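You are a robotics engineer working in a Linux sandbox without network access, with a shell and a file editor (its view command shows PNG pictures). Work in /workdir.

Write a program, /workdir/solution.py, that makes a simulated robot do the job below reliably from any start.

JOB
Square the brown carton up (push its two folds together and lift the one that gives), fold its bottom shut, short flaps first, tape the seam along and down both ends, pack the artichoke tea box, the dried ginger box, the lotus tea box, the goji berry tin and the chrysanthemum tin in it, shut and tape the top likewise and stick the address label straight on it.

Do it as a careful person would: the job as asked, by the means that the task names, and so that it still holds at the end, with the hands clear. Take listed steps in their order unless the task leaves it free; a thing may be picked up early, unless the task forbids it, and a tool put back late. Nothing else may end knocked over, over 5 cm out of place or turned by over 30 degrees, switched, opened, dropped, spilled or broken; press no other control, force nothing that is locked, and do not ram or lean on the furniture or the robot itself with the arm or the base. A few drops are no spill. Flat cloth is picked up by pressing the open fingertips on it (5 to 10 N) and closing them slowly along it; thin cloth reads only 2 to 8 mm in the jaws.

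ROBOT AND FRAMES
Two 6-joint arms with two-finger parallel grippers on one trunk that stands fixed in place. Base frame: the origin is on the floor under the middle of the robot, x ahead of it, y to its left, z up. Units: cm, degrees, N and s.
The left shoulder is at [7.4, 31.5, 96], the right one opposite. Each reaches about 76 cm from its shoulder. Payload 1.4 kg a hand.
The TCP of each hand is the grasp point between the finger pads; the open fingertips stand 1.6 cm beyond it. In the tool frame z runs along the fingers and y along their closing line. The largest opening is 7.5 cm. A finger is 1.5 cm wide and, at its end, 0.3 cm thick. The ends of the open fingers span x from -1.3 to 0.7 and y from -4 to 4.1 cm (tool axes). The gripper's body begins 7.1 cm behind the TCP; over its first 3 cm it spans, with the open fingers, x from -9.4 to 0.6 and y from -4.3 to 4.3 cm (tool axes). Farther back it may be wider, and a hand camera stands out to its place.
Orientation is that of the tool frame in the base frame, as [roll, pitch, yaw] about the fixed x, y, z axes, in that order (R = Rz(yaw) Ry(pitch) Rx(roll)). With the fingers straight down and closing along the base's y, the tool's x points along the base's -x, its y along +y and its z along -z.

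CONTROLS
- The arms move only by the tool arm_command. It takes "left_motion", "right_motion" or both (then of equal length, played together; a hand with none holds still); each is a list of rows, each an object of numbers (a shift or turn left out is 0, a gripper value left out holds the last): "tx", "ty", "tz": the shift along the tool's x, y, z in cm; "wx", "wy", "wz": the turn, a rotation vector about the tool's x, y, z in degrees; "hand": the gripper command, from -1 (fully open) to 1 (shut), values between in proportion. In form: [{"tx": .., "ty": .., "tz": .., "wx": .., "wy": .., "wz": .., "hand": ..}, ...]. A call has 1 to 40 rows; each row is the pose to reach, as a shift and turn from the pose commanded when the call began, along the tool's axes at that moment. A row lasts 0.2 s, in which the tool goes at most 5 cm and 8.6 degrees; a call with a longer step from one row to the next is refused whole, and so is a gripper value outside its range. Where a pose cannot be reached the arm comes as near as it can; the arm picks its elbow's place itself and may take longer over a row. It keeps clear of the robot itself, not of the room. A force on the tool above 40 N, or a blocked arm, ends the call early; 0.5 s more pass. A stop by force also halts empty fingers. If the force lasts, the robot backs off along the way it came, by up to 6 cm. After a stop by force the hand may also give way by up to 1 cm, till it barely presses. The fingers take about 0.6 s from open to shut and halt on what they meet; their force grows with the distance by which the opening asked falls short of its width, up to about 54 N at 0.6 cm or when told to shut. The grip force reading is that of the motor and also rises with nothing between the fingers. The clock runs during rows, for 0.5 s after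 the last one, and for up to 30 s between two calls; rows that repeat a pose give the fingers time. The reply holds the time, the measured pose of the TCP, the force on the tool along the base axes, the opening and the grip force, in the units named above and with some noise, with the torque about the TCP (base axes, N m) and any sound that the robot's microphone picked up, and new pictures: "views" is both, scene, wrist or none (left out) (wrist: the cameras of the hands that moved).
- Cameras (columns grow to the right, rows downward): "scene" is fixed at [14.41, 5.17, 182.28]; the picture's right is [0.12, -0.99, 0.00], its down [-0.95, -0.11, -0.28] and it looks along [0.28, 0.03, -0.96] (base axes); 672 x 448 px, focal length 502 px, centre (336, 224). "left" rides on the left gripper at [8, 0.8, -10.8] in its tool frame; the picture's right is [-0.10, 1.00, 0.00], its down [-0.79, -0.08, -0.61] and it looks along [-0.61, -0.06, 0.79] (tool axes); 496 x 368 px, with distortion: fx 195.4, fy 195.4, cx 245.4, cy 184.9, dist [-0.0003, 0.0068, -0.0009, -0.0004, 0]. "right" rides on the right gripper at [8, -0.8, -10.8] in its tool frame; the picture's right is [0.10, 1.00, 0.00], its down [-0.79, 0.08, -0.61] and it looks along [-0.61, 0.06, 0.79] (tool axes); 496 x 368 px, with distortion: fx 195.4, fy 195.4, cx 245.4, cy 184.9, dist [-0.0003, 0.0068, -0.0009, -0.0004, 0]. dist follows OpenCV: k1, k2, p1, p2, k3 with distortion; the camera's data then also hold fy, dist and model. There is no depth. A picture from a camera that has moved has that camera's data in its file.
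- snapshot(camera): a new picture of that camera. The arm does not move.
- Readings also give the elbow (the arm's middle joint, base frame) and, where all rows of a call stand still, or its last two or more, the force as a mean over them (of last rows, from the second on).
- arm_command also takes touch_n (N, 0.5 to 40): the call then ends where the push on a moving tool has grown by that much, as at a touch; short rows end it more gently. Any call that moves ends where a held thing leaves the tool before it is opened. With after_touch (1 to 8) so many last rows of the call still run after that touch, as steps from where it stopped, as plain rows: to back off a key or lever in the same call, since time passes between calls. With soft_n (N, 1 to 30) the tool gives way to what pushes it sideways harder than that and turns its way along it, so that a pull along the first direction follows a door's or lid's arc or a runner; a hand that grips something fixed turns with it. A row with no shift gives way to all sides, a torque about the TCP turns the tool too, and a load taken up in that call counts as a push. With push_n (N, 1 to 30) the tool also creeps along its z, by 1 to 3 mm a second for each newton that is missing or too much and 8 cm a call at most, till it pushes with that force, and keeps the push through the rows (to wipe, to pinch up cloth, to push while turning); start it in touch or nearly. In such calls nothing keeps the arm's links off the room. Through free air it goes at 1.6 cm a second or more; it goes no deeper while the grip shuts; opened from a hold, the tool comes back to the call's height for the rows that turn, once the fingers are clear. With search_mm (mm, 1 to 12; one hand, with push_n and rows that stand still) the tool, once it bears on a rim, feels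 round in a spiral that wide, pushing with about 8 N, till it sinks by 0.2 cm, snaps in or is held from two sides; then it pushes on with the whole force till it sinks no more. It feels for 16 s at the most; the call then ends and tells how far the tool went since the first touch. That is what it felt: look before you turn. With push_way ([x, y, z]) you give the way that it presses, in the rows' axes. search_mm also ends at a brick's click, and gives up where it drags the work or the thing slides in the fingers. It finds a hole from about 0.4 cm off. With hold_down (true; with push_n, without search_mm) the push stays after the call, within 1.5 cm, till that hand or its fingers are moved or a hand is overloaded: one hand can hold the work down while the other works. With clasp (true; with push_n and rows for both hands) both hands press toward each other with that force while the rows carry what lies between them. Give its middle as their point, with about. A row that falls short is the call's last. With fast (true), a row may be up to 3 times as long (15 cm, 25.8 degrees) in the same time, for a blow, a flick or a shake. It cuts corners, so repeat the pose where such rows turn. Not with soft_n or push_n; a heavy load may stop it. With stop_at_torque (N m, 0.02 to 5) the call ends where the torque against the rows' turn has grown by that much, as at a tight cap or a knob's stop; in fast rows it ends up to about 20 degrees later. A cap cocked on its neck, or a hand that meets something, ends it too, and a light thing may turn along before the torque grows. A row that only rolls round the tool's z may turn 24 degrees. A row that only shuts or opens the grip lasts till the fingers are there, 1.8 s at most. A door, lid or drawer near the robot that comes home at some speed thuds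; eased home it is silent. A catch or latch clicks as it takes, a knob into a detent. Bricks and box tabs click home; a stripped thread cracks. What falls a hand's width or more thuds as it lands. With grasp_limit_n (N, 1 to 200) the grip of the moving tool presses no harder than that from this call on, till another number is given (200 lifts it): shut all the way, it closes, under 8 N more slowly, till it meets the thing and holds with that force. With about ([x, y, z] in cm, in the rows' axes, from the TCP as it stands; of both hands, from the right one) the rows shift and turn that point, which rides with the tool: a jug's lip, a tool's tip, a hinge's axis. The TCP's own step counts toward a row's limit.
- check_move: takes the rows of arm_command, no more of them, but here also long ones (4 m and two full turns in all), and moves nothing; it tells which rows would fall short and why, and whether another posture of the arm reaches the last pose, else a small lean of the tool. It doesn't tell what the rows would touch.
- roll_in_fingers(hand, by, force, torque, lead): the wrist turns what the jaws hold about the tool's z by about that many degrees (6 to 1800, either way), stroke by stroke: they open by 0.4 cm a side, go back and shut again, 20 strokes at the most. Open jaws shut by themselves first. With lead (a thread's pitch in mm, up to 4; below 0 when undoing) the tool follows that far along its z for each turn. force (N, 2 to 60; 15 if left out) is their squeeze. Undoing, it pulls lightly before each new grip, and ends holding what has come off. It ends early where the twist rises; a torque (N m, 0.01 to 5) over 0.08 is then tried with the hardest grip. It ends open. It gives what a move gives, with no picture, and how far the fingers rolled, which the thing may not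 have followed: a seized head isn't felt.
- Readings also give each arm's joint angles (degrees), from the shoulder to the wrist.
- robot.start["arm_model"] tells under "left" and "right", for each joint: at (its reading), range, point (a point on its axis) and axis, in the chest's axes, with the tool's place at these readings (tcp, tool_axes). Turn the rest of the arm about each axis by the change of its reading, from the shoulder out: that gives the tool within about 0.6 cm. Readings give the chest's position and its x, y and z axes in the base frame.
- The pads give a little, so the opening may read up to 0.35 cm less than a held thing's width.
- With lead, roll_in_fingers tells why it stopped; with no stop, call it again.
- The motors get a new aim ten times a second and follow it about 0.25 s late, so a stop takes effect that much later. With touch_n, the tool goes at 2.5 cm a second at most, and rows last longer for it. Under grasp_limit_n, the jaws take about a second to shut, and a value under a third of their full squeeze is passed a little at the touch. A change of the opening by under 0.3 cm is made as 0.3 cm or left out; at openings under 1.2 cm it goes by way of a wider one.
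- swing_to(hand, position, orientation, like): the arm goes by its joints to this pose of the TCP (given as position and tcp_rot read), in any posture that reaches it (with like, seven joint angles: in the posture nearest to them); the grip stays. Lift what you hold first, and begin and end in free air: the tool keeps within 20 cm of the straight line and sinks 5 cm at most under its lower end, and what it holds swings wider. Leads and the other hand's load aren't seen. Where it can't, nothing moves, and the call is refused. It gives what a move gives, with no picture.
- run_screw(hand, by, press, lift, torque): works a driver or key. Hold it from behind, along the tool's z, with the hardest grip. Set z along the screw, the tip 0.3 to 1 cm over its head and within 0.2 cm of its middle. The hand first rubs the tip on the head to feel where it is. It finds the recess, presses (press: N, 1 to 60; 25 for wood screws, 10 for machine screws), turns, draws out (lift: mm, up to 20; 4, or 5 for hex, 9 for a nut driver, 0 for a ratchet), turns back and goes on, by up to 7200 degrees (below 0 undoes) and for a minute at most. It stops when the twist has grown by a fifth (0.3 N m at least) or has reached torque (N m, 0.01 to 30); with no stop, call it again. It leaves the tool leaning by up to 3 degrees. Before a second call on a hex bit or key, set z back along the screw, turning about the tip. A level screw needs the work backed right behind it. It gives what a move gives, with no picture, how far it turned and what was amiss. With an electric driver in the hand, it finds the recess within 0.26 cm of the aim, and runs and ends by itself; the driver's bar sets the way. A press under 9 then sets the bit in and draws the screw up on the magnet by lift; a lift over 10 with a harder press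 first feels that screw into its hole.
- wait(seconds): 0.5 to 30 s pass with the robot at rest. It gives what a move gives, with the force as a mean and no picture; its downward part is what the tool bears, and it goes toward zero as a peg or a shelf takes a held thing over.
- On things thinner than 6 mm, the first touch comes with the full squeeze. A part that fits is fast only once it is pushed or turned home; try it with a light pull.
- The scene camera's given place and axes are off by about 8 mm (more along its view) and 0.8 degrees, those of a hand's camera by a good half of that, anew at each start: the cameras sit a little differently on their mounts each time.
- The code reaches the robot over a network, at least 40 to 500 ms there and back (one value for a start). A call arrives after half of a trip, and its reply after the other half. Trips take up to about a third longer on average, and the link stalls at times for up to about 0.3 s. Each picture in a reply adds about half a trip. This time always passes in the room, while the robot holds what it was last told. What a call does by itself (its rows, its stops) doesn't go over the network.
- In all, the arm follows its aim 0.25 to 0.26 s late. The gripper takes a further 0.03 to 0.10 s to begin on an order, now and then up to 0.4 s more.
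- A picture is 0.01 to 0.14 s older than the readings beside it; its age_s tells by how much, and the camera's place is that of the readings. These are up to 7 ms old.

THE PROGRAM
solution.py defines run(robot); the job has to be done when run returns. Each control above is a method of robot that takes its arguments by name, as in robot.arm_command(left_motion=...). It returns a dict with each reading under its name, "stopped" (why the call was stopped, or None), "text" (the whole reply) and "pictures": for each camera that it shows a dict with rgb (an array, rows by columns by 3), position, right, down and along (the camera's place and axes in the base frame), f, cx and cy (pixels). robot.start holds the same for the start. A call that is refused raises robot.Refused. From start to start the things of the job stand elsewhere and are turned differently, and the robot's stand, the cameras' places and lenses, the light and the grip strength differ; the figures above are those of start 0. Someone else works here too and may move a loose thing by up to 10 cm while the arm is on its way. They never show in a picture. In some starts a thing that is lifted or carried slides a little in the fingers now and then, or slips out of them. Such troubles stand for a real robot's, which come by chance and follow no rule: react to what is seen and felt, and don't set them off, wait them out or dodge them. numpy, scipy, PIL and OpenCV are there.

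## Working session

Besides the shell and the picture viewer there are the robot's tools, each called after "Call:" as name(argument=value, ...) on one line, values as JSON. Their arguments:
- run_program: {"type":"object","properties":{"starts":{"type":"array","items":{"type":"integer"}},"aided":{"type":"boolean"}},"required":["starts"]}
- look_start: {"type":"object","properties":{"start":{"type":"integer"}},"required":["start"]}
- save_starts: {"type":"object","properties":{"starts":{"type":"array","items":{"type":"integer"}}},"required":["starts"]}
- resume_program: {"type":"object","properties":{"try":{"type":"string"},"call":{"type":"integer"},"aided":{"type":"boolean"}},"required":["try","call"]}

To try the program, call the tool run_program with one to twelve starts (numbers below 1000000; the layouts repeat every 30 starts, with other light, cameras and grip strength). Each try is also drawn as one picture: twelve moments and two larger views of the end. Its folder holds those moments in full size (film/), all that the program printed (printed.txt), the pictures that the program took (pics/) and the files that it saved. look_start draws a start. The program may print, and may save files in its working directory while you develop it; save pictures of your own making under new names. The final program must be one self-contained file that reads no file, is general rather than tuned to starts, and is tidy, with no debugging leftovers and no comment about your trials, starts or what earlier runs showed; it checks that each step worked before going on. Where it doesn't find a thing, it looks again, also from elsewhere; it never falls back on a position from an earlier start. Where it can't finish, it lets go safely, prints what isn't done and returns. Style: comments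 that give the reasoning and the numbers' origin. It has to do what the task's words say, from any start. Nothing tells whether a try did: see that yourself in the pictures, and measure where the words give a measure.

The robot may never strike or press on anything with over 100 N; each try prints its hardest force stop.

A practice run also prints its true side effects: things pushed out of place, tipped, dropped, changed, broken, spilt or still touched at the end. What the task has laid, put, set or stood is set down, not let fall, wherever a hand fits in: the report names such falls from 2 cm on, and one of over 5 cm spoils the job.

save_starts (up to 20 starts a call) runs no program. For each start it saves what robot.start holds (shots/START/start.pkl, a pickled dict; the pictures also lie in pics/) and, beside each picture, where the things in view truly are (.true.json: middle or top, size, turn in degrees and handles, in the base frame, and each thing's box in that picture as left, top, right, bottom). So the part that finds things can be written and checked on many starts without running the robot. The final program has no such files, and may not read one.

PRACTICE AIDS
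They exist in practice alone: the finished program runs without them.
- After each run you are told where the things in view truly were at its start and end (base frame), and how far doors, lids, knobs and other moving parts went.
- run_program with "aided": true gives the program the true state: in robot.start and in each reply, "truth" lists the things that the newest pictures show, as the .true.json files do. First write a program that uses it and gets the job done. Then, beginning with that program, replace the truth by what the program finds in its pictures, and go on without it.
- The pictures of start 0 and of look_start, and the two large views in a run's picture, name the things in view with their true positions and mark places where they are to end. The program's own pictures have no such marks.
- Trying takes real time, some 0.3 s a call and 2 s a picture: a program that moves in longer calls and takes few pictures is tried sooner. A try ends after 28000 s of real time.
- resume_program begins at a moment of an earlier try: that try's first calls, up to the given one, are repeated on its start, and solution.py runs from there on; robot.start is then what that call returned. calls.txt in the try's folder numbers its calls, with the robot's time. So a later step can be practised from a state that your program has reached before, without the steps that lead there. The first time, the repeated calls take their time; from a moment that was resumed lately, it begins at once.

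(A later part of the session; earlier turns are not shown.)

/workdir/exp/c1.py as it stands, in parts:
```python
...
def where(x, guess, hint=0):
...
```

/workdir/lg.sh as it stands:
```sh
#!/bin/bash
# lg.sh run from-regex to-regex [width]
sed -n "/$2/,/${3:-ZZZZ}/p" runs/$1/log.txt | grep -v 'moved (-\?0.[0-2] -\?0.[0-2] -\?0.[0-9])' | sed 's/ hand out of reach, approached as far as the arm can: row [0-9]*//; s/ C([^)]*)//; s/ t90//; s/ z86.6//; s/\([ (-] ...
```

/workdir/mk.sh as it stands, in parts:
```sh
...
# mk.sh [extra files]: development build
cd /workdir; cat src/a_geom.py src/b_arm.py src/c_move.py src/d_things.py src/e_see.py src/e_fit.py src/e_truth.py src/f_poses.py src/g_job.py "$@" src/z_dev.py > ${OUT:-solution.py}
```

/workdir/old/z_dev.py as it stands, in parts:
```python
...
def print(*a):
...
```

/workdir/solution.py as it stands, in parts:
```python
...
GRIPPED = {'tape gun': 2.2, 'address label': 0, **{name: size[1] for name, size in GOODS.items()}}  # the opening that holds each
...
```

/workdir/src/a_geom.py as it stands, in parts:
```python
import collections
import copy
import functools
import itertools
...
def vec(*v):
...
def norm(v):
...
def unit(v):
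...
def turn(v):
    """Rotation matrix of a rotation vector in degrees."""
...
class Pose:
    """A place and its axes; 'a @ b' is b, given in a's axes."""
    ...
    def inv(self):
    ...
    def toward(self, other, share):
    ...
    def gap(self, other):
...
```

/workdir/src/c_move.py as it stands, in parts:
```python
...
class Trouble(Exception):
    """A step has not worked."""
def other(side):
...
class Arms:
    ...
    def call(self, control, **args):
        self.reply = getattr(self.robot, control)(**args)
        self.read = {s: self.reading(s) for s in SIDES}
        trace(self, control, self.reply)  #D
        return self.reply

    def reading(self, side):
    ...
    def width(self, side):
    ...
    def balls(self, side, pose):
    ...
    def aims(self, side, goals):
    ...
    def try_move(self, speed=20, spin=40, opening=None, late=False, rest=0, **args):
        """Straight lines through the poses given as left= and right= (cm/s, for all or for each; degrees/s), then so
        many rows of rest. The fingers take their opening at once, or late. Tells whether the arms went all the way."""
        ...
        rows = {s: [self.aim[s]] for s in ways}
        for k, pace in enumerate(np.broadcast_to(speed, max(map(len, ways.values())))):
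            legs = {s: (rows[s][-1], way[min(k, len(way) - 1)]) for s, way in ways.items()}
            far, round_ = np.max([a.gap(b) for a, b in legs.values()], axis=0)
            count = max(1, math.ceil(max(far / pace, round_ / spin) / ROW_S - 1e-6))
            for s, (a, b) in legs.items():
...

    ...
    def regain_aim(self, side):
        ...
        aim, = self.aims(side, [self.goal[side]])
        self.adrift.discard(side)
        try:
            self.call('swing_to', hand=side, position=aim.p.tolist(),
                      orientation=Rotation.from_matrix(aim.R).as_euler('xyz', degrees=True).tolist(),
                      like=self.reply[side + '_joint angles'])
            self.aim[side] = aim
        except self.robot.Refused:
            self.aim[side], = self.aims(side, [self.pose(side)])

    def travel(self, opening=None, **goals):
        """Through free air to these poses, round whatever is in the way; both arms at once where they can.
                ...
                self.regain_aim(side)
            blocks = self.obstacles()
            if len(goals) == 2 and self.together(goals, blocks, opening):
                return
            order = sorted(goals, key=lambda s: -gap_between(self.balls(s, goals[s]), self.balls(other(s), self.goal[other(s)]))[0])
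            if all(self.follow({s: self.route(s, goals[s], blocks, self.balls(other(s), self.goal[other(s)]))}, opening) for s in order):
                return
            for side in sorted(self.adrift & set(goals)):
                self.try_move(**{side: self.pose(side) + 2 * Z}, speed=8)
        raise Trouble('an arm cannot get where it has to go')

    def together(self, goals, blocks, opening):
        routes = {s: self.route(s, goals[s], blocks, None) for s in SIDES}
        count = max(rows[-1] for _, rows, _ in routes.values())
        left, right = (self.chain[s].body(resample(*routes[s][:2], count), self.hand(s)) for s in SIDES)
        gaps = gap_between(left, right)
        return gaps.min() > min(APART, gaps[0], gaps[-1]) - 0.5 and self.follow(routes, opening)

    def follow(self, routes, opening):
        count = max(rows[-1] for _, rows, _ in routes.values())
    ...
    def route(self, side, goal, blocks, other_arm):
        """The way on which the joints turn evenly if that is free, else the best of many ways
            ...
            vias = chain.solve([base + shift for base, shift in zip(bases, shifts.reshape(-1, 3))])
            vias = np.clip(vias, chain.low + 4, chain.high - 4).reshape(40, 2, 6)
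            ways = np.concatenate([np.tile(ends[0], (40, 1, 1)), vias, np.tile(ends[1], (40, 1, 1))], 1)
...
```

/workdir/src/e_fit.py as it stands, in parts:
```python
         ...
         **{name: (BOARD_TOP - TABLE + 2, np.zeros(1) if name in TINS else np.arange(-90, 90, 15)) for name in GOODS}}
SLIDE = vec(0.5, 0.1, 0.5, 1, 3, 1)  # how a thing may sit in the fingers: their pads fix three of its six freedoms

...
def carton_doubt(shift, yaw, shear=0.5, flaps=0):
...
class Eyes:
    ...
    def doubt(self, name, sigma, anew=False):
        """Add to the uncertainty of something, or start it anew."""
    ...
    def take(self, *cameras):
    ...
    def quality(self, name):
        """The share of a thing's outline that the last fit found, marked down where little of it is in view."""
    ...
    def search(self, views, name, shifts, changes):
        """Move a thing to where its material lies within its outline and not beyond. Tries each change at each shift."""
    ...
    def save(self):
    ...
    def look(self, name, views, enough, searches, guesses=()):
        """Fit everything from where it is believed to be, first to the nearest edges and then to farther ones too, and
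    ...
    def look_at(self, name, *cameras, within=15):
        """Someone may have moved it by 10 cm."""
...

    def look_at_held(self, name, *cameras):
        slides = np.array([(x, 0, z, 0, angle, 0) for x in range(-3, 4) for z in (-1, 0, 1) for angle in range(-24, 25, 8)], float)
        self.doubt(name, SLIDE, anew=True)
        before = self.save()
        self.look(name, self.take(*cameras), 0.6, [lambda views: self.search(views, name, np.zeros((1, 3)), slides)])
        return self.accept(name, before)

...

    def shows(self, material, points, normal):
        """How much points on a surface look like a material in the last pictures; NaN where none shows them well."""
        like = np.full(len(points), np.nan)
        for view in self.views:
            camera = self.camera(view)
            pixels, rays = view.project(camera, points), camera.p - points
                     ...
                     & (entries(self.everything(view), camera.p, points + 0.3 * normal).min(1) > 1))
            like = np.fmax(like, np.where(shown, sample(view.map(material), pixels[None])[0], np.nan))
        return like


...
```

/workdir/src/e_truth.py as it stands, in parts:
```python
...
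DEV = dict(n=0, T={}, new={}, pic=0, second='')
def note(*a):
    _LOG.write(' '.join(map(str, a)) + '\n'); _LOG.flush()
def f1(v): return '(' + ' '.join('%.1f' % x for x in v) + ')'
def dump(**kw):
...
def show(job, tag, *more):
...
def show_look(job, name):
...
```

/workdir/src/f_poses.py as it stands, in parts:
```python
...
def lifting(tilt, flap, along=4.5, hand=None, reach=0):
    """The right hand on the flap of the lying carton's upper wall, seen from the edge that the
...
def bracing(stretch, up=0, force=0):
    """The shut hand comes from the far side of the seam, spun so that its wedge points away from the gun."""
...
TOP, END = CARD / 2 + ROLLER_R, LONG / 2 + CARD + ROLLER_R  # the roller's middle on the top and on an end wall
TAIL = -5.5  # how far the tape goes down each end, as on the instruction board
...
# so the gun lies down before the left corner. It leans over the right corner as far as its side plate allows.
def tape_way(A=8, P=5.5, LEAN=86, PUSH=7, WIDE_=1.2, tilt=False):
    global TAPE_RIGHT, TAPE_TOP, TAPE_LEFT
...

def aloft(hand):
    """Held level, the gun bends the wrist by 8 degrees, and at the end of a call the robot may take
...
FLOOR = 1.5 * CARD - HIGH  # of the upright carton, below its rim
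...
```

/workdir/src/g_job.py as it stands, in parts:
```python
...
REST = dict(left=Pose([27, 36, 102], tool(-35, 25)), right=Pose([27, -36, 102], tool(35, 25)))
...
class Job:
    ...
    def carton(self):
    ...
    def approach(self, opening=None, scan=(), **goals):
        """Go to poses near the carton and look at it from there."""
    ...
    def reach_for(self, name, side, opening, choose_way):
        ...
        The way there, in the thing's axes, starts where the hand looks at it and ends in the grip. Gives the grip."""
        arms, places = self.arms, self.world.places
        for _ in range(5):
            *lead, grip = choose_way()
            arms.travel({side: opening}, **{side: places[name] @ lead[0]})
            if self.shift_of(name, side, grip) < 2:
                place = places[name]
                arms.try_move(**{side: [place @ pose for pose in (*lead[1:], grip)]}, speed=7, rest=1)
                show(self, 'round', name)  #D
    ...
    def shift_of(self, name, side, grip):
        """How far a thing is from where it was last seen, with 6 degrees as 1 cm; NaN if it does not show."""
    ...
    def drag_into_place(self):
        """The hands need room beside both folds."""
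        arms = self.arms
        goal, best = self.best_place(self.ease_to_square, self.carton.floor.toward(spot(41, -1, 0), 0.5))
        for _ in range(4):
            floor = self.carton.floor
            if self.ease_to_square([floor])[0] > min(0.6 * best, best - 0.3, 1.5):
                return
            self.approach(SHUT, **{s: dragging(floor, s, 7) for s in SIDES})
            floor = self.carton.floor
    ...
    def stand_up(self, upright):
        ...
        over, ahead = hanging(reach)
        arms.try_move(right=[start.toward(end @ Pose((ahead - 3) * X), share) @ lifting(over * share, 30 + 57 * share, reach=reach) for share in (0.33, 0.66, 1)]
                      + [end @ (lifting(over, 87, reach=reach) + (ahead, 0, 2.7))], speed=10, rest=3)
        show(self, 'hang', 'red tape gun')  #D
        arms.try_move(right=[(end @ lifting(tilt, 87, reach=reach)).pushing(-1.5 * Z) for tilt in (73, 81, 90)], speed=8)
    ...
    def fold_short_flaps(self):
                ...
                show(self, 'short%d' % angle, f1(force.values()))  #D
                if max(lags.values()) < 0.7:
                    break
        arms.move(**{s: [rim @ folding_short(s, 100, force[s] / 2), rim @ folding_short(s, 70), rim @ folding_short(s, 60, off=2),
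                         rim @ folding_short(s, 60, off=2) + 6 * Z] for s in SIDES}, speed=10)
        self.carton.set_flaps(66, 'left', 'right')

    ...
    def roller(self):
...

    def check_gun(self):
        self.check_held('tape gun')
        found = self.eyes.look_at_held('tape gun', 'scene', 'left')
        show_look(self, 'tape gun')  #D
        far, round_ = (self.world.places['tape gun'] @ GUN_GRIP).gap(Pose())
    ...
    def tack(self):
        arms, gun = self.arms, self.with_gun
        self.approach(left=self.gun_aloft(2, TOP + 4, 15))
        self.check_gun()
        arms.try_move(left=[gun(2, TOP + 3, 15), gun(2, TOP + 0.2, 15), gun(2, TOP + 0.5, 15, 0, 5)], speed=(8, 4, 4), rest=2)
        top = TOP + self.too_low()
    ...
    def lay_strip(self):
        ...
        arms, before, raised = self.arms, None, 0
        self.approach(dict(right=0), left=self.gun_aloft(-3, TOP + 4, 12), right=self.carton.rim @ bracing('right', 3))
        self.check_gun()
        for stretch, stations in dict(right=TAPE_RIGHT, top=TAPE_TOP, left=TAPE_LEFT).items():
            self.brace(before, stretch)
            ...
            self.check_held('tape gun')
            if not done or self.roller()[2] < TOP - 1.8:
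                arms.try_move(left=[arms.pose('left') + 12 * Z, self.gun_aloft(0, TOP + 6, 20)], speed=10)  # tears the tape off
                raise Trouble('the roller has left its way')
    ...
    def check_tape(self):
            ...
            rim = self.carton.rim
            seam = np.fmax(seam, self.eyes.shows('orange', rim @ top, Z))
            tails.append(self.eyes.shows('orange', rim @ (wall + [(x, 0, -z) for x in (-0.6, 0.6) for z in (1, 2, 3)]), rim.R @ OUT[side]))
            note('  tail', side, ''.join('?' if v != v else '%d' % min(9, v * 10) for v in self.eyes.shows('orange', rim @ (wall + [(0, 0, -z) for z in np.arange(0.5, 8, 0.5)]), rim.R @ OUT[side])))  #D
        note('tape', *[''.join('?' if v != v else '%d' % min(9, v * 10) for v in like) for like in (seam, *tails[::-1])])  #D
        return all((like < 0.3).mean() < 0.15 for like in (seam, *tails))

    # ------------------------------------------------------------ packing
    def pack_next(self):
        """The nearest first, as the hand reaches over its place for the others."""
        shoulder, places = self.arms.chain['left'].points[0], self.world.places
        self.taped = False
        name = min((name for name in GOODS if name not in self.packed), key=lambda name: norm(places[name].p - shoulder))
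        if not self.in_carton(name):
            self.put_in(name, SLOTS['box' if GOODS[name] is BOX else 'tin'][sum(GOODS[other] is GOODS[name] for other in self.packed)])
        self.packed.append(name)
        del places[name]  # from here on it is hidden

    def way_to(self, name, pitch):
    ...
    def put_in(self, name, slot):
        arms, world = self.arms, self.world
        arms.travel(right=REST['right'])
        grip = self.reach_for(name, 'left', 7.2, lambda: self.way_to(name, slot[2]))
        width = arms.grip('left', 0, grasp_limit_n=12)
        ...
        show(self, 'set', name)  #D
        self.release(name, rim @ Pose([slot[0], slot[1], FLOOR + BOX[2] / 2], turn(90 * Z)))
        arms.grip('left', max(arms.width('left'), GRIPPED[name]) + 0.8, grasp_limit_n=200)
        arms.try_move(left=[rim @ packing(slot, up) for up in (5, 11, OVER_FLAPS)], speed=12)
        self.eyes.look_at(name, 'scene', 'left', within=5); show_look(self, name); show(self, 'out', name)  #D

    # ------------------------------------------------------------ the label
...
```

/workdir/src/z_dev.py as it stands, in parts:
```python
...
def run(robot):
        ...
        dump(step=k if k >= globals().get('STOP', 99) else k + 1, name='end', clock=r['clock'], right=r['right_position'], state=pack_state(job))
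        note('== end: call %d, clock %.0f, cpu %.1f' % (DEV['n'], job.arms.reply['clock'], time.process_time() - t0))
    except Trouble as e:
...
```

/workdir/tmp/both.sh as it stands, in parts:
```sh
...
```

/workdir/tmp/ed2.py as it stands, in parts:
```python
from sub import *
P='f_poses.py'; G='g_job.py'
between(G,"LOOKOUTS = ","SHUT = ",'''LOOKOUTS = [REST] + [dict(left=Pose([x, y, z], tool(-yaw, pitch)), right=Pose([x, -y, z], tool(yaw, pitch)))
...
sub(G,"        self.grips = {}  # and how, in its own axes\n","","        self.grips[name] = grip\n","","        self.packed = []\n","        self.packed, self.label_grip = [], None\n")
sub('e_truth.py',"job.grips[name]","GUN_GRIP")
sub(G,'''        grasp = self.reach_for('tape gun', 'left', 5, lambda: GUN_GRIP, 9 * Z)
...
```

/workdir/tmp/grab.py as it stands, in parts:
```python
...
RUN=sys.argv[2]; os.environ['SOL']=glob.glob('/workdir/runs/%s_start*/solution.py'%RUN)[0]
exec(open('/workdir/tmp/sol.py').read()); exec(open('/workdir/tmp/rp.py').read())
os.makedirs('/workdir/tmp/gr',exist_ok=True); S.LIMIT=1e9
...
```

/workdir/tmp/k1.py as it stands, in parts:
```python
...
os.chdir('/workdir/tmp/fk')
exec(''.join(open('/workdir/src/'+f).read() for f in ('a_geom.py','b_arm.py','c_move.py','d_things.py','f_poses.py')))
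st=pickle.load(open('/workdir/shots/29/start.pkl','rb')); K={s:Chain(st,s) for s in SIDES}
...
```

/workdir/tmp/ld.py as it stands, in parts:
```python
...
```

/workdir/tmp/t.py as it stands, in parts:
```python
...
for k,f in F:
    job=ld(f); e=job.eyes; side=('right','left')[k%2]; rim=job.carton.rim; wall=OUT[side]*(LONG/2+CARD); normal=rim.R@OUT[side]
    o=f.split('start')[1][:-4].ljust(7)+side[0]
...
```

```bash
cd /workdir && sed -i "s/side=('right','left')\[k%2\]/side='left' if re.sub(r'_(\\\\d+)\\\\.pkl',lambda m:'_%d.pkl'%(int(m[1])-4),f) in glob.glob('\/workdir\/tmp\/gr\/tape*') else 'right'/" tmp/t.py && N=90 tmp/both.sh t.py | grep " l"
```

```text
2_171  l |l card 0.38 0.51 d  28, 65  27, 65  28, 68  29, 68   2,  1
3_169  l |l card 0.38 0.48 d  27, 66  28, 67  30, 73  31, 75   1,  3
3_449  l |l card 0.40 0.52 d  30, 71  29, 75  29, 75  28, 74  27, 77
7_201  l |l card 0.37 0.55 d  27, 63  28, 69  29, 73  30, 72  -0, -3
11_171 l |l card 0.39 0.52 d  17, 20  17, 16  17, 19  17, 19   1,  2
11_454 l |l card 0.42 0.54 d  26, 52  26, 53  27, 57  26, 57  28, 66
13_199 l |l card 0.32 0.49 d  28, 65  28, 63  28, 65  29, 67   0, -2
13_459 l |l card 0.35 0.52 d  31, 79  30, 73  30, 81  30, 81  27, 81
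17_171 l |l card 0.37 0.49 d  27, 58  28, 66  28, 74  28, 73  -2, -1
17_429 l |l card 0.40 0.57 d  32, 72  28, 63  28, 69  28, 68  27, 69
21_199 l |l card 0.35 0.45 d  29, 62  22, 43   1,  2   0,  0  -0,  1
21_458 l |l card 0.37 0.47 d  29, 79  28, 74  26, 72  25, 71  21, 55
22_170 l |l card 0.36 0.49 d  -0, -1   0,  0   0,  0   8,  9   0,  2
22_427 l |l card 0.37 0.48 d  27, 47  24, 46  23, 46  24, 48  13, 25
23_189 l |l card 0.41 0.51 d  25, 53  26, 54  27, 57  28, 61   1, -0
23_447 l |l card 0.43 0.56 d  26, 56  25, 58  26, 60  25, 62  24, 68
24_170 l |l card 0.40 0.52 d  17, 21  16, 14  16, 16  17, 17   1,  3
24_429 l |l card 0.42 0.52 d  24, 50  23, 49  24, 50  22, 50  26, 65
```

```bash
cd /workdir && ./lg.sh 034_start2 '== 10' ZZZ 250 | head -60; grep -h "^[0-9]* ran " runs/034_start*/log.txt | sed -E 's/^[0-9]+ ran (\w+).*(\([-0-9. ]*\))$/\1 \2/' | sort | awk '{printf "%s", ($1!=p? "\n"$1": ":""); p=$1; $1=""; printf "%s", $0}'
```

```text
== 10 packing: call 288, clock 562, cpu 118.2
grasp chrysanthemum tin [90 -5] ease 1.8
292  see chrysa q0.77/28 0/3 (57.9 26.2 76.8 3.0) D(1.5 -2.3 .0 0)
293 round |l(.3 .1 1.3) w7.23 D(1.0 -.2 -4.1) (0 28.1 2.8) y-60 t0 ftf=-7
295  see chrysa q0.00/0 2/3 NO q0.41   (57.9 26.2 76.8 3.0) D(-3.3 1.5 .0 0)
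TROUBLE the chrysanthemum tin is not between the fingers
304  see carton q0.67/332 0/3 (39.7 4.2 -33.2) sh93 f[-1,-1,-7,1] D(1.3 -.4 -2.8) ftf=-7
grasp chrysanthemum tin [90 -5] ease 1.9
308  see chrysa q0.61/20 2/3 (51.3 30.6 76.7 9.0) D(1.7 -2.3 .1 0)
312  see chrysa q0.88/34  (51.4 30.3 76.6 9.0) D(1.6 -2.0 .2 0)
grasp chrysanthemum tin [30  0] ease 1.5
   >> 313  left (row 10: joint 4 at its end (1 is at the shoulder); short by 2.1 cm and 3.0 degrees)
   >> 314  left (row 2: joint 4 at its end (1 is at the shoulder); short by 1.7 cm and 3.0 degrees)
   >> 316  left (row 2: the arm can't take that pose from this posture; short by 2.1 cm and 6.0 degrees)
   >> 317  left (row 2: the arm can't take that pose from this posture; short by 1.3 cm and 1.0 degrees)
   >> 319  left (row 2: the arm can't take that pose from this posture; short by 2.2 cm and 5.0 degrees)
   >> 320  left (row 2: the arm can't take that pose from this posture; short by 1.3 cm and 1.0 degrees)
TROUBLE an arm cannot get where it has to go
   >> 322 stopped (left hand): the force on the tool passed its limit at 40 N (the readings are from after the stop); the commanded pose is now the measured one
327  see carton q0.55/338 0/6 (39.7 4.3 -33.2) sh92 f[-1,0,-7,0] D(1.3 -.5 -2.8) ftf=-7
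grasp chrysanthemum tin [30  0] ease 1.5
331  see chrysa q0.80/33 1/3 (51.3 30.5 76.5 9.0) D(1.7 -2.2 .3 0)
332 round |l(2.2 1.7 2.9) w7.23 D(1.3 -.5 -2.9) (-2.0 27.3 2.8) y-63 t0 ftf=-7
337  see chrysa q0.86/35 0/3 (51.4 30.3 76.6 9.0) D(1.6 -2.0 .2 0)
grasp chrysanthemum tin [30  0] ease 1.5
340  see chrysa q0.84/32 1/3 (51.3 30.5 76.5 9.0) D(1.7 -2.2 .3 0)
341 round |l(2.1 1.7 3.0) w7.23 D(1.3 -.5 -2.9) (-2.0 27.3 2.8) y-63 t0 ftf=-7
346  see chrysa q0.84/34 0/3 (51.4 30.3 76.5 9.0) D(1.6 -2.0 .3 0)
grasp chrysanthemum tin [30  0] ease 1.5
349  see chrysa q0.84/36 1/3 (51.4 30.5 76.5 9.0) D(1.6 -2.2 .3 0)
350 round |l(2.1 1.7 2.9) w7.23 D(1.3 -.5 -2.9) (-1.9 27.3 2.8) y-63 t0 ftf=-7
355  see chrysa q0.83/35 1/3 (51.4 30.3 76.5 9.0) D(1.6 -2.0 .3 0)
grasp chrysanthemum tin [30  0] ease 1.5
358  see chrysa q0.83/34 1/3 (51.2 30.4 76.5 9.0) D(1.8 -2.1 .3 0)
359 round |l(2.2 1.6 3.0) w7.23 D(1.3 -.5 -2.9) (-1.9 27.3 2.8) y-63 t0 ftf=-7
364  see chrysa q0.78/35 0/3 (51.4 30.3 76.6 9.0) D(1.6 -2.0 .2 0)
grasp chrysanthemum tin [30  0] ease 1.5
367  see chrysa q0.83/34 1/3 (51.2 30.4 76.6 9.0) D(1.8 -2.1 .2 0)
368 round |l(2.2 1.5 3.0) w7.23 D(1.3 -.5 -2.9) (-1.9 27.3 2.8) y-63 t0 ftf=-7
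373  see chrysa q0.81/34 1/3 (51.4 30.3 76.6 9.0) D(1.6 -2.0 .2 0)
TROUBLE the chrysanthemum tin does not stay in place
GAVE UP the chrysanthemum tin does not stay in place clock 728

left:  (-11.3 12.3 6.3) (-15.6 10.7 6.8) (-15.6 11.0 6.0) (-15.7 10.8 6.1) (-15.7 10.8 6.4) (-15.7 10.9 6.4) (-15.8 10.7 6.1) (-15.8 10.7 6.2) (-15.8 10.7 6.5) (-15.8 10.8 5.9) (-15.8 10.8 6.5) (-15.8 10.8 6.5) (-15.8 10.9 6.0) (-15.9 10.7 6.6) (-15.9 10.9 6.5) (-15.9 11.0 6.3) (-15.9 11.0 6.5) (-15.9 11.1 5.9) (-16.0 10.7 6.1) (-16.0 10.9 6.1)
right:  (-0.0 -10.0 1.5) (-0.0 -9.9 1.7) (-0.1 -10.0 1.4) (-0.1 -10.0 1.5) (-0.1 -9.7 1.3) (-0.1 -9.9 1.4) (-0.1 -9.9 1.5) (-0.1 -9.9 1.5) (-0.4 -9.9 1.5) (-1.0 -11.8 0.7) (0.0 -10.1 1.3) (0.0 -10.1 1.5) (0.0 -10.1 1.6) (0.0 -9.9 1.4) (0.0 -9.9 1.6) (0.0 -9.9 1.6) (0.1 -10.0 1.9) (0.1 -10.1 1.7) (0.1 -10.2 1.8) (0.1 -10.3 2.0) (0.3 -10.4 1.7)
top:  (-0.0 8.9 1.1) (-0.7 10.1 -3.4) (0.1 8.6 1.2) (0.1 8.8 1.1) (0.1 8.8 1.3) (0.1 8.9 1.1) (0.2 8.5 1.4) (0.2 8.6 1.1) (0.2 8.7 1.3) (0.2 8.8 1.0) (0.2 8.8 1.5) (0.2 8.9 1.1) (0.3 8.6 1.2) (0.3 8.6 1.4) (0.3 8.7 1.0) (0.3 8.7 1.2) (0.3 8.7 1.6) (0.3 8.8 1.1) (0.3 8.8 1.1) (0.4 8.7 1.4) (0.4 8.8 1.5)
```

```bash
cd /workdir && for s in 2 3 7 11 13; do echo "$s: $(grep -h 'see chrysa' runs/034_start$s/log.txt | head -3 | sed -E 's/.*D\(/(/' | tr '\n' ' ')"; done; ./lg.sh 034_start2 '== 7' '== 10' 150 | head -60
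```

```text
2: (0.3 -0.5 0.0 -0.0) (1.5 -2.3 0.0 -0.0) (-3.3 1.5 0.0 -0.0) 
3: (-0.2 -0.1 0.0 0.0) (0.4 0.2 0.0 0.0) (0.4 0.3 0.0 0.0) 
7: (0.1 0.1 0.0 -0.0) (0.7 0.0 0.0 -0.0) (0.8 0.0 0.0 -0.0) 
11: (-0.6 0.4 0.0 -0.0) (-0.2 1.2 0.0 -0.0) (-0.1 1.2 0.0 -0.0) 
13: (-0.4 -0.2 0.0 -0.0) (-0.2 -0.1 0.0 -0.0) (-0.2 -0.1 0.0 -0.0) 
== 7 packing: call 200, clock 411, cpu 83.5
grasp dried ginger box [-10   0] ease .8
204  see dried  q0.82/45 0/3 (47.4 31.3 76.8 -4.1) D(1.6 -1.7 .0 -.9)
205 round |l(0 .1 .3) w7.19 D(1.2 -.6 -2.6) (-5.4 26.8 2.8) y-64 t0 
207  see dried  q0.52/54 1/3 (47.4 31.4 76.8 -3.5) D(1.6 -1.8 .0 -1.5)
210 grip |l(-.1 .1 .1) w4.69 D(1.2 -.6 -2.6) (-5.4 27.0 2.8) y-69 t0 
   >> 211 stopped in row 4 (left hand): the held thing left the tool; the commanded pose is now the measured one
TROUBLE the dried ginger box has slipped out
219  see carton q0.69/323 1/3 (39.6 3.8 -31.4) sh92 f[-1,2,-5,1] D(1.2 -.6 -2.6) 
grasp lotus tea box [20  0] ease .5
223  see lotus  q0.73/44 1/3 (47.2 24.1 76.8 -2.3) D(1.2 -1.9 .0 -2.7)
224 round |l(.1 .1 .3) w7.19 D(1.2 -.5 -2.6) (-2.1 20.3 2.8) y-64 t0 
226  see lotus  q0.60/48 1/3 (47.1 24.5 76.8 2.9) D(1.3 -2.3 .0 -7.9)
229 grip |l(.1 .1 .2) w4.69 D(1.2 -.5 -2.6) (-2.1 20.4 2.8) y-49 t0 
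234  see carton q0.66/264  (39.5 3.8 -31.9) sh92 f[0,2,-6,1] D(1.3 -.5 -2.1) 
236 in |l(-.1 -.3 .1) w4.59 D(1.3 -.5 -2.1) (5.1 4.9 8.0) y-6 t12 
237 set |l(-.1 -.2 .6) w4.59 D(1.4 -.5 -2.1) (5.1 4.9 3.2) y-5 t12 
241  see lotus  q0.76/21 0/3 (45.7 7.1 76.7 55.3) D(.7 -1.7 .0 -1.3)
241 out |l(-.3 .2 -.4) w5.38 D(1.5 -.5 -2.1) (4.9 5.0 2.7) y-4 t0 
== 8 packing: call 242, clock 482, cpu 101.4
grasp dried ginger box [0 0] ease .6
246  see dried  q0.90/46  (47.4 31.7 76.8 -19.4) D(1.8 -1.8 .0 -1.6)
247 round |l(.3 .3 .7) w7.16 D(1.5 -.5 -2.1) (-5.7 27.2 2.8) y-79 t0 
249  see dried  q0.64/54 0/3 (47.4 31.7 76.8 -19.1) D(1.8 -1.8 .0 -1.9)
252 grip |l(.0 .1 .1) w4.52 D(1.4 -.5 -2.1) (-5.7 27.4 2.8) y-78 t0 
257  see carton q0.71/258  (39.8 3.8 -32.3) sh93 f[0,-1,-5,0] D(1.3 -.6 -1.7) 
259 in |l(-.1 .0 .2) w4.52 D(1.3 -.6 -1.7) (4.7 -6.6 8.0) y-4 t12 
260 set |l(0 -.1 .7) w4.52 D(1.3 -.6 -1.7) (4.7 -6.6 3.2) y-3 t12 
264  see dried  q0.64/19 1/3 (40.1 -2.0 76.7 60.9) D(0 -2.3 .0 -7.9)
264 out |l(-.3 .2 -.2) w5.41 D(1.4 -.6 -1.8) (4.5 -6.7 2.7) y-5 t0 
== 9 packing: call 265, clock 522, cpu 109.6
grasp artichoke tea box [0 0] ease 2.1
269  see artich q0.92/46  (47.8 39.0 76.8 -2.4) D(1.8 -2.0 .0 -2.6)
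270 round |l(.1 .1 .4) w7.19 D(1.4 -.6 -1.9) (-9.5 33.3 2.8) y-63 t0 
272  see artich q0.78/53 1/3 (47.6 39.0 76.8 -3.0) D(2.0 -2.0 .0 -2.0)
275 grip |l(.1 .2 .2) w4.55 D(1.4 -.6 -1.9) (-9.4 33.2 2.8) y-63 t0 
280  see carton q0.66/261  (39.8 3.7 -31.9) sh93 f[0,-1,-6,1] D(1.4 -.5 -2.1) 
282 in |l(-.1 -.1 .2) w4.55 D(1.4 -.5 -2.1) (-1.7 5.7 8.1) y-3 t8 
283 set |l(.1 -.1 .5) w4.55 D(1.1 -.2 -4.1) (-1.5 5.8 3.0) y-3 t7 ftf=-6
287  see artich q0.78/25 1/3 (40.2 11.1 76.7 58.3) D(1.1 -1.4 .0 -2.3)
287 out |l(-.1 .2 -.3) w5.45 D(.9 -.1 -4.2) (-1.9 5.8 2.7) y-2 t0 ftf=-7
== 10 packing: call 288, clock 562, cpu 118.2
```

```bash
cd /workdir && rm -rf old/src_034 && cp -r src old/src_034 && cp solution.py old/sol_034.py && python3 - <<'E'
import re
def sub(f,a,b):
    s=open('src/'+f).read(); assert s.count(a)==1,(f,a,s.count(a)); open('src/'+f,'w').write(s.replace(a,b))
# 1 tape constants
s=open('src/f_poses.py').read(); i=s.index('def tape_way'); j=s.index('def aloft')
s=s[:i]+'''TAPE_RIGHT = [(-LONG / 2, TOP + 2.5, 12, 0, 0, 16), (-END - 2, TOP + 1.5, 8, 0, 0, 10), (-END - 2, TAIL + 1, 8, 0, 0, 12),
              (-END, TAIL + 1, 8, 0, 0, 3), (-END, TAIL + 1, 8, 5.5, 0, 4), (-END, -0.8, 8, 5.5, 0, 4),
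              (0.6 - END, TOP + 1.2, 8, 0, 0, 5), (-10.4, TOP + 1, 10, 0, 0, 6), (-10, TOP, 10, 0, 6, 5)]
TAPE_TOP = [(-5, TOP, 12, 1, 6, 5), (2, TOP, 22, 1, 6, 6), (5, TOP, 36, 1, 6, 8), (8, TOP, 52, 0.5, 6, 8)]
TAPE_LEFT = [(9, TOP, 68, 0, 5, 8), (10, TOP, 76, 0, 0, 8), (END + 1.2, TOP, 84, 0, 0, 8), (END + 1.2, -1.2, 86, 0, 0, 8),
             (END, -1.2, 86, -8, 0, 5), (END, TAIL, 86, -8, 1.5, 4), (END, TAIL - 0.2, 86, -8, 1.5, 0.5),
             (END + 2.5, TAIL, 86, 0, 0, 8), (END + 3, 7, 45, 0, 0, 16)]


'''+s[j:]
open('src/f_poses.py','w').write(s)
# 2 stale dict
sub('g_job.py','''        arms, places = self.arms, self.world.places
        for _ in range(5):
            *lead, grip = choose_way()
            arms.travel({side: opening}, **{side: places[name] @ lead[0]})
            if self.shift_of(name, side, grip) < 2:
                place = places[name]
''','''        arms = self.arms
        for _ in range(5):
            *lead, grip = choose_way()
            arms.travel({side: opening}, **{side: self.world.places[name] @ lead[0]})
            if self.shift_of(name, side, grip) < 2:
                place = self.world.places[name]
''')
sub('g_job.py','''        shoulder, places = self.arms.chain['left'].points[0], self.world.places
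        self.taped = False
        name = min((name for name in GOODS if name not in self.packed), key=lambda name: norm(places[name].p - shoulder))
''','''        shoulder, self.taped = self.arms.chain['left'].points[0], False
        name = min((name for name in GOODS if name not in self.packed), key=lambda name: norm(self.world.places[name].p - shoulder))
''')
sub('g_job.py','''        del places[name]  # from here on it is hidden
''','''        if len(self.packed) == len(GOODS):  # from here on they are hidden
            self.world.places = {name: place for name, place in self.world.places.items() if name not in GOODS}
''')
sub('g_job.py','''        self.release(name, rim @ Pose([slot[0], slot[1], FLOOR + BOX[2] / 2], turn(90 * Z)))
''','''        set_down = arms.width('left') > GRIPPED[name] - 1
        self.release(name, rim @ Pose([slot[0], slot[1], FLOOR + BOX[2] / 2], turn(90 * Z)))
''')
sub('g_job.py','''        self.eyes.look_at(name, 'scene', 'left', within=5); show_look(self, name); show(self, 'out', name)  #D
''','''        seen_inside = self.eyes.look_at(name, 'scene', 'left', within=5) and self.in_carton(name)
        show_look(self, name); show(self, 'out', name)  #D
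        if not set_down and not seen_inside:  # it is dark in there, so the fingers' word is enough
            self.seek(name)
            raise Trouble('the %s has slipped out' % name)
''')
sub('g_job.py','''        arms, world = self.arms, self.world
        arms.travel(right=REST['right'])
''','''        arms = self.arms
        arms.travel(right=REST['right'])
''')
# 3 aims
sub('c_move.py','''        self.reply = getattr(self.robot, control)(**args)
''','''        try:
            self.reply = getattr(self.robot, control)(**args)
        except self.robot.Refused as refusal:
            raise Trouble('the robot has refused a move: %s' % refusal)
''')
sub('c_move.py','''        self.adrift.discard(side)
        try:
            self.call('swing_to', hand=side, position=aim.p.tolist(),
                      orientation=Rotation.from_matrix(aim.R).as_euler('xyz', degrees=True).tolist(),
                      like=self.reply[side + '_joint angles'])
            self.aim[side] = aim
        except self.robot.Refused:
            self.aim[side], = self.aims(side, [self.pose(side)])
''','''        with contextlib.suppress(Trouble):
            if not self.call('swing_to', hand=side, position=aim.p.tolist(), like=self.reply[side + '_joint angles'],
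                             orientation=Rotation.from_matrix(aim.R).as_euler('xyz', degrees=True).tolist())['stopped']:
                self.aim[side] = aim
                self.adrift.discard(side)
                return
        self.goal[side] = self.pose(side)
        self.aim[side], = self.aims(side, [self.goal[side]])
''')
sub('c_move.py','''            blocks = self.obstacles()
            if len(goals) == 2 and self.together(goals, blocks, opening):
                return
            order = sorted(goals, key=lambda s: -gap_between(self.balls(s, goals[s]), self.balls(other(s), self.goal[other(s)]))[0])
            if all(self.follow({s: self.route(s, goals[s], blocks, self.balls(other(s), self.goal[other(s)]))}, opening) for s in order):
                return
            for side in sorted(self.adrift & set(goals)):
                self.try_move(**{side: self.pose(side) + 2 * Z}, speed=8)
        raise Trouble('an arm cannot get where it has to go')
''','''            blocks = self.obstacles()
            if len(goals) == 2 and self.together(goals, blocks, opening) or self.in_turn(goals, blocks, opening):
                astray = {s for s in goals if self.pose(s).gap(goals[s])[0] > 2.5}  # they come to rest within 1.5 cm of a true aim
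                note('ASTRAY', astray) if astray else DEV.update(rest=max(DEV.get('rest', 0), *[self.pose(s).gap(goals[s])[0] for s in goals]))  #D
                if not astray:
                    return
                self.adrift |= astray
            else:  # off what it has met, or in from the end of its reach
                met = self.reply['stopped']
                for side in sorted(self.adrift & set(goals)):
                    pose = self.pose(side)
                    self.try_move(**{side: pose + (2 * Z if met else 4 * unit(self.chain[side].points[1] - pose.p))}, speed=8)
        raise Trouble('an arm cannot get where it has to go')

    def in_turn(self, goals, blocks, opening):
        order = sorted(goals, key=lambda s: -gap_between(self.balls(s, goals[s]), self.balls(other(s), self.goal[other(s)]))[0])
        return all(self.follow({s: self.route(s, goals[s], blocks, self.balls(other(s), self.goal[other(s)]))}, opening) for s in order)
''')
sub('c_move.py','np.clip(vias, chain.low + 4, chain.high - 4)','np.clip(vias, chain.low + [4, 4, 10, 4, 4, 4], chain.high - 4)')
sub('a_geom.py','import copy\n','import contextlib\nimport copy\n')
# 4 stand up
sub('g_job.py','''        arms.try_move(right=[start.toward(end @ Pose((ahead - 3) * X), share) @ lifting(over * share, 30 + 57 * share, reach=reach) for share in (0.33, 0.66, 1)]
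                      + [end @ (lifting(over, 87, reach=reach) + (ahead, 0, 2.7))], speed=10, rest=3)
''','''        back = min((start.inv() @ end @ ((ahead - 3) * X))[0], 0)  # straight back only: dragged sideways it would shear
        hung = lifting(over, 87, reach=reach) + 2.7 * Z
        arms.try_move(right=[start @ (lifting(over * share, 30 + 57 * share, reach=reach) + share * back * X) for share in (0.33, 0.66, 1)]
                      + [start @ (hung + (back + 3) * X), end @ (hung + ahead * X)], speed=10, spin=(40, 40, 40, 40, 20), rest=3)
''')
sub('c_move.py','''        for k, pace in enumerate(np.broadcast_to(speed, max(map(len, ways.values())))):
''','''        for k, (pace, rate, _) in enumerate(np.broadcast(speed, spin, range(max(map(len, ways.values()))))):
''')
sub('c_move.py','max(far / pace, round_ / spin)','max(far / pace, round_ / rate)')
sub('c_move.py','(cm/s, for all or for each; degrees/s)','(cm/s and degrees/s, for all or for each)')
sub('g_job.py','''                if max(lags.values()) < 0.7:
                    break
''','''                if max(lags.values()) < 0.7:
                    break
            if max(lags.values()) > 2.5:
                raise Trouble('a short flap jams')
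''')
# 5 tape check
sub('e_fit.py','''    def shows(self, material, points, normal):
        """How much points on a surface look like a material in the last pictures; NaN where none shows them well."""
        like = np.full(len(points), np.nan)
        for view in self.views:
''','''    def values(self, image_of, points, normal):
        """A row for each of the last pictures: its values at points on a surface, or NaN where it does not show them well."""
        rows = []
        for view in self.views:
''')
sub('e_fit.py','''            like = np.fmax(like, np.where(shown, sample(view.map(material), pixels[None])[0], np.nan))
        return like
''','''            rows.append(np.where(shown, sample(image_of(view), pixels[None])[0], np.nan))
        return np.array(rows)

    def shows(self, material, points, normal):
        return np.fmax.reduce(self.values(lambda view: view.map(material), points, normal))

    def tint(self, points, aside, normal):
        """How much redder points are than the card on either side of them."""
        here, *beside = (self.values(lambda view: view.chroma[..., 0], points + k * aside, normal) for k in (0, 1, -1))
        return np.fmax.reduce(here - (np.fmin(*beside) + np.fmax(*beside)) / 2)
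''')
sub('g_job.py','''            seam = np.fmax(seam, self.eyes.shows('orange', rim @ top, Z))
            tails.append(self.eyes.shows('orange', rim @ (wall + [(x, 0, -z) for x in (-0.6, 0.6) for z in (1, 2, 3)]), rim.R @ OUT[side]))
            note('  tail', side, ''.join('?' if v != v else '%d' % min(9, v * 10) for v in self.eyes.shows('orange', rim @ (wall + [(0, 0, -z) for z in np.arange(0.5, 8, 0.5)]), rim.R @ OUT[side])))  #D
        note('tape', *[''.join('?' if v != v else '%d' % min(9, v * 10) for v in like) for like in (seam, *tails[::-1])])  #D
        return all((like < 0.3).mean() < 0.15 for like in (seam, *tails))
''','''            aside, tail = rim.R @ (4.8 * X), wall + [(x, 0, -z) for x in (-0.6, 0.6) for z in (1, 2, 3)]
            seam = np.fmax(seam, self.eyes.tint(rim @ top, aside, Z))
            tails.append(self.eyes.tint(rim @ tail, aside, rim.R @ OUT[side]))
            note('  tail', side, digits(self.eyes.tint(rim @ (wall + [(0, 0, -z) for z in np.arange(0.5, 8, 0.5)]), aside, rim.R @ OUT[side])))  #D
        note('tape', *map(digits, (seam, *tails[::-1])))  #D
        return all((tint < 0.1).mean() < 0.15 for tint in (seam, *tails))  # tape gives 0.3, and half of that where it glares
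''')
sub('e_truth.py','def f1(v)','''def digits(vs): return ''.join('?' if v != v else '%d' % np.clip(v * 30, 0, 9) for v in vs)
def f1(v)''')
# 6 the held gun
sub('e_fit.py','SLIDE = vec(0.5, 0.1, 0.5, 1, 3, 1)','SLIDE = vec(0.3, 0.1, 0.3, 0.5, 0.9, 0.5)')
sub('e_fit.py','''    def look_at_held(self, name, *cameras):
        slides = np.array([(x, 0, z, 0, angle, 0) for x in range(-3, 4) for z in (-1, 0, 1) for angle in range(-24, 25, 8)], float)
        self.doubt(name, SLIDE, anew=True)
        before = self.save()
        self.look(name, self.take(*cameras), 0.6, [lambda views: self.search(views, name, np.zeros((1, 3)), slides)])
''','''    def look_at_held(self, name, was):
        """In the last pictures. Too little of it shows for a free fit, so that is only for a thing that has clearly slid."""
        if self.quality(name) > 0.6 and was.gap(self.world.places[name])[1] < 2:
            return True
        slides = np.array([(x, 0, z, 0, angle, 0) for x in range(-3, 4) for z in (-1, 0, 1) for angle in range(-24, 25, 8)], float)
        self.doubt(name, 2.5 * SLIDE, anew=True)
        before = self.save()
        self.look(name, self.views, 0.6, [lambda views: self.search(views, name, np.zeros((1, 3)), slides)])
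''')
sub('g_job.py','''    def check_gun(self):
        self.check_held('tape gun')
        found = self.eyes.look_at_held('tape gun', 'scene', 'left')
''','''    def bring_gun(self, opening=None, **goals):
        was = self.world.places['tape gun']
        self.eyes.doubt('tape gun', SLIDE, anew=True)
        self.approach(opening, **goals)
        self.check_held('tape gun')
        found = self.eyes.look_at_held('tape gun', was)
''')
sub('g_job.py','''        self.approach(left=self.gun_aloft(2, TOP + 4, 15))
        self.check_gun()
''','''        self.bring_gun(left=self.gun_aloft(2, TOP + 4, 15))
''')
sub('g_job.py','''        self.approach(dict(right=0), left=self.gun_aloft(-3, TOP + 4, 12), right=self.carton.rim @ bracing('right', 3))
        self.check_gun()
''','''        self.bring_gun(dict(right=0), left=self.gun_aloft(-3, TOP + 4, 12), right=self.carton.rim @ bracing('right', 3))
''')
sub('g_job.py','''            if not done or self.roller()[2] < TOP - 1.8:
''','''            _, y, z = self.roller()
            if not done or z < TOP - 1.8 or y < stations[-1][0] - 1.2 and stretch != 'left':  # it may catch on a corner
''')
sub('z_dev.py',"note('== end: call %d, clock %.0f, cpu %.1f' % (DEV['n'], job.arms.reply['clock'], time.process_time() - t0))","note('== end: call %d, clock %.0f, cpu %.1f' % (DEV['n'], job.arms.reply['clock'], time.process_time() - t0), 'rest %.1f' % DEV.get('rest', 0))")
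E
echo 'LIMIT=1300' > tmp/x.py; cat tmp/gt.py | head -20
cat > tmp/t.py <<'E'
import sys,glob,re
exec(open('/workdir/tmp/sol.py').read()); exec(open('/workdir/tmp/rp.py').read()); exec(open('/workdir/tmp/ld.py').read())
key=lambda f:[int(x) for x in re.findall(r'\d+',f)]
F=sorted(glob.glob('/workdir/tmp/gr/tape_*.pkl'),key=key); half=int(sys.argv[1]); G=F[:len(F)//2] if half==0 else F[len(F)//2:]
top=np.array([(x, y, CARD / 2) for x in (-0.8, 0.8) for y in range(-10, 11, 2)])
for f in G:
    job=ld(f); e=job.eyes; side='left' if re.sub(r'_(\d+)\.pkl',lambda m:'_%d.pkl'%(int(m[1])-4),f) in F else 'right'
    rim=job.carton.rim; wall=OUT[side]*(LONG/2+CARD); aside=rim.R@(4.8*X)
    print(f.split('start')[1][:-4].ljust(7)+side[0], digits(e.tint(rim@top,aside,Z)), digits(e.tint(rim@(wall+[(x,0,-z) for x in (-.6,.6) for z in (1,2,3)]),aside,rim.R@OUT[side])), end=' | ' if side=='right' else '\n')
E
N=90 tmp/both.sh t.py
```

```text
import json,glob,re,sys,numpy as np
for d in sorted(glob.glob('/workdir/runs/%s_start*'%sys.argv[1])):
    D={x['n']:x for x in map(json.loads,open(d+'/dat.jsonl')) if 'r' in x}; o=[]
    for l in open(d+'/log.txt'):
        m=re.search(r'slid\((.*)\)',l)
        if m: s=m[1].split()[4]
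        m=re.match(r'(\d+) ran (right|top)',l)
        if m:
            T={t['name']:t for t in D[int(m[1])]['r'].get('truth',[])}; g,c=T.get('red tape gun'),T.get('brown carton')
            if not g or not c: o.append('?'); continue
            second=c['centre'][2]<82; yaw=np.radians((c['yaw']+90+90)%180-90); ex=np.array([np.cos(yaw),np.sin(yaw)])
            x=(np.array(g['centre'][:2])-c['centre'][:2])@ex+(7.675 if second else -7.675)*-1*-1
            o.append(('[%s] '%s)*(m[2]=='right')+'x%.1f t%.0f'%(x,g['tilt']))
    print(d.split('start')[1],' '.join(o))
2_167  r 7776766666677767676666 888778 | 2_171  l 7777776777777777666777 888888
3_165  r 7776767766777767777766 878898 | 3_169  l 7777776677678877776677 888888
3_445  r 7676677777777766777776 988898 | 3_449  l 7777777777687777777777 888888
7_197  r 6766666666767766666666 877876 | 7_201  l 7777767676677777667766 888788
7_456  r 7678767776766667677777 888877 | 11_167 r 7776677777677767777776 877887 | 11_171 l 7777776777777777666777 444444
11_450 r 7777777777777777777777 888887 | 11_454 l 7777777777767777777777 878777
13_195 r 7777767766677777777676 876887 | 13_199 l 7877777777678877777776 888888
13_455 r 7777777777777777777777 888898 | 13_459 l 7777778777777777777777 989989
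17_167 r 7777667776777777777777 878878 | 17_171 l 7778777677777777776677 888788
17_425 r 7777666777777766666667 887988 | 17_429 l 7777777777777777777777 978998
21_195 r 6665555555666655555555 877777 | 21_199 l 6676656766666666556776 870850
21_454 r 6776777776766677777666 887878 | 21_458 l 6666666666666666666666 887887
22_166 r 6666666666166666666660 889998 | 22_170 l 6666666777166666666770 000000
22_423 r 6666666776766655667777 877988 | 22_427 l 6667777787766666777777 877766
23_185 r 6765556655566655666655 877777 | 23_189 l 6666656677666766656777 778777
23_443 r 6665556677756665556667 998888 | 23_447 l 6666666676666566666666 778777
24_166 r 3665556665516665566665 889889 | 24_170 l 6666655556666666555556 544444
24_425 r 6665555667666665556666 887887 | 24_429 l 7656666666665566666667 777666
```

```bash
cd /workdir && cat > tmp/t.py <<'E'
import sys,glob,re
exec(open('/workdir/tmp/sol.py').read()); exec(open('/workdir/tmp/rp.py').read()); exec(open('/workdir/tmp/ld.py').read())
key=lambda f:[int(x) for x in re.findall(r'\d+',f)]
F=sorted(glob.glob('/workdir/tmp/gr/gun_*.pkl'),key=key); half=int(sys.argv[1]); G=F[:len(F)//2] if half==0 else F[len(F)//2:]
last=None
for i,f in enumerate(G):
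    job=ld(f); e=job.eyes; w=job.world; n=key(f)
    was=last[1] if last and last[0][:2]==n[:2] and n[2]-last[0][2]<15 else GUN_GRIP.inv()
    w.places['tape gun']=was; e.doubt('tape gun',SLIDE,anew=True); e.doubt('carton',carton_doubt(1,4,.5,4),anew=True)
    e.look('carton',e.views,.62,[]); q=e.quality('tape gun'); g=w.places['tape gun']@GUN_GRIP; ok=e.look_at_held('tape gun',was); h=w.places['tape gun']@GUN_GRIP
    last=n,w.places['tape gun']
    print(f.split('start')[1][:-4].ljust(7),'q%.2f/%d %.1f'%(q,e.seen['tape gun'][1],turn_of(g.R)[1]),'' if g.gap(h)[1]<.01 else '->%.1f'%turn_of(h.R)[1],f1(h.p),'' if ok else 'NO',end=' | ' if i%3<2 else '\n')
E
N=90 tmp/both.sh t.py; python3 tmp/gt.py 034
```

```text
2_133   q0.66/87 0.8  (0.2 0.0 0.1)  | 2_145   q0.49/102 0.1 ->-0.2 (0.0 0.1 0.2)  | 3_131   q0.70/117 0.1  (-0.3 -0.0 0.2) 
3_143   q0.59/117 -0.2 ->-0.7 (-0.5 -0.1 0.2)  | 3_411   q0.69/106 -0.0  (-0.1 0.0 0.2)  | 3_423   q0.58/121 -1.6 ->-2.3 (-0.1 0.0 0.3) 
7_163   q0.67/88 -0.3  (0.2 0.0 0.0)  | 7_175   q0.55/105 -0.5 ->-0.2 (0.1 0.1 0.3)  | 7_422   q0.74/91 -0.1  (0.3 0.0 0.1) 
7_434   q0.55/106 -0.1 ->-0.7 (0.2 0.0 0.2)  | 11_133  q0.77/105 -0.3  (0.2 -0.0 0.1)  | 11_145  q0.52/115 -0.1 ->0.2 (0.0 -0.0 0.2) 
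11_416  q0.74/96 0.0  (0.2 0.0 0.3)  | 11_428  q0.51/116 -0.1 ->-0.2 (0.2 -0.0 0.3)  | 13_161  q0.72/92 0.4  (0.4 0.0 0.0) 
13_173  q0.47/106 0.6 ->1.3 (0.3 0.1 0.3)  | 13_421  q0.73/94 -0.2  (0.2 0.0 0.2)  | 13_433  q0.51/104 -0.2 ->-0.2 (0.1 0.0 0.2) 
17_133  q0.72/75 0.4  (0.2 0.1 -0.0)  | 17_145  q0.40/93 0.6 ->1.3 (0.2 0.1 0.2)  | 17_391  q0.72/80 0.1  (0.2 0.1 0.0)  | Traceback (most recent call
  File "/workdir/tmp/t.py", line 12, in <module>
    print(f.split('start')[1][:-4].ljust(7),'q%.2f/%d %.1f'%(q,e.seen['tape gun'][1],turn_of(g.R)[1]),'' if g.gap(h)[1]<.01 else '->%.1f'%turn_of(h.R)
                                                               ~~~~~~^^^^^^^^^^^^
KeyError: 'tape gun'
11 [0.2] x-0.6 t91 x-0.0 t91 [-0.3] x-0.5 t90 x-0.2 t91
13 [1.0] x-0.5 t92 x-0.1 t92 [-0.6] x-0.6 t90 x0.0 t91
17 [1.8] x-0.6 t93 x0.3 t92 [-0.0] x-0.3 t90 x0.2 t91
18 [-5.2] x-0.6 t86 x-0.1 t88 [-5.8] x-1.3 t83 x3.4 t84
2 [-0.5] x-0.3 t91 x0.2 t91
21 [-0.6] x-0.2 t90 x0.1 t90 [-0.6] x-0.5 t90 x0.4 t91
22 [-0.5] x-0.3 t90 x-1.1 t90 [-1.0] x-0.6 t91 x-0.3 t90
23 [-0.2] x-0.4 t90 x0.0 t91 [-0.9] x-0.5 t90 x0.9 t91
24 [-1.1] x-0.1 t89 x-0.0 t90 [-5.9] x-0.2 t90 x0.1 t91
3 [-0.7] x-0.3 t90 x-0.7 t91 [-2.3] x-0.4 t91 x-0.6 t91
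6 
7 [0.1] x-0.6 t91 x-0.2 t92 [0.0] x1.0 t91 x0.3 t91
```

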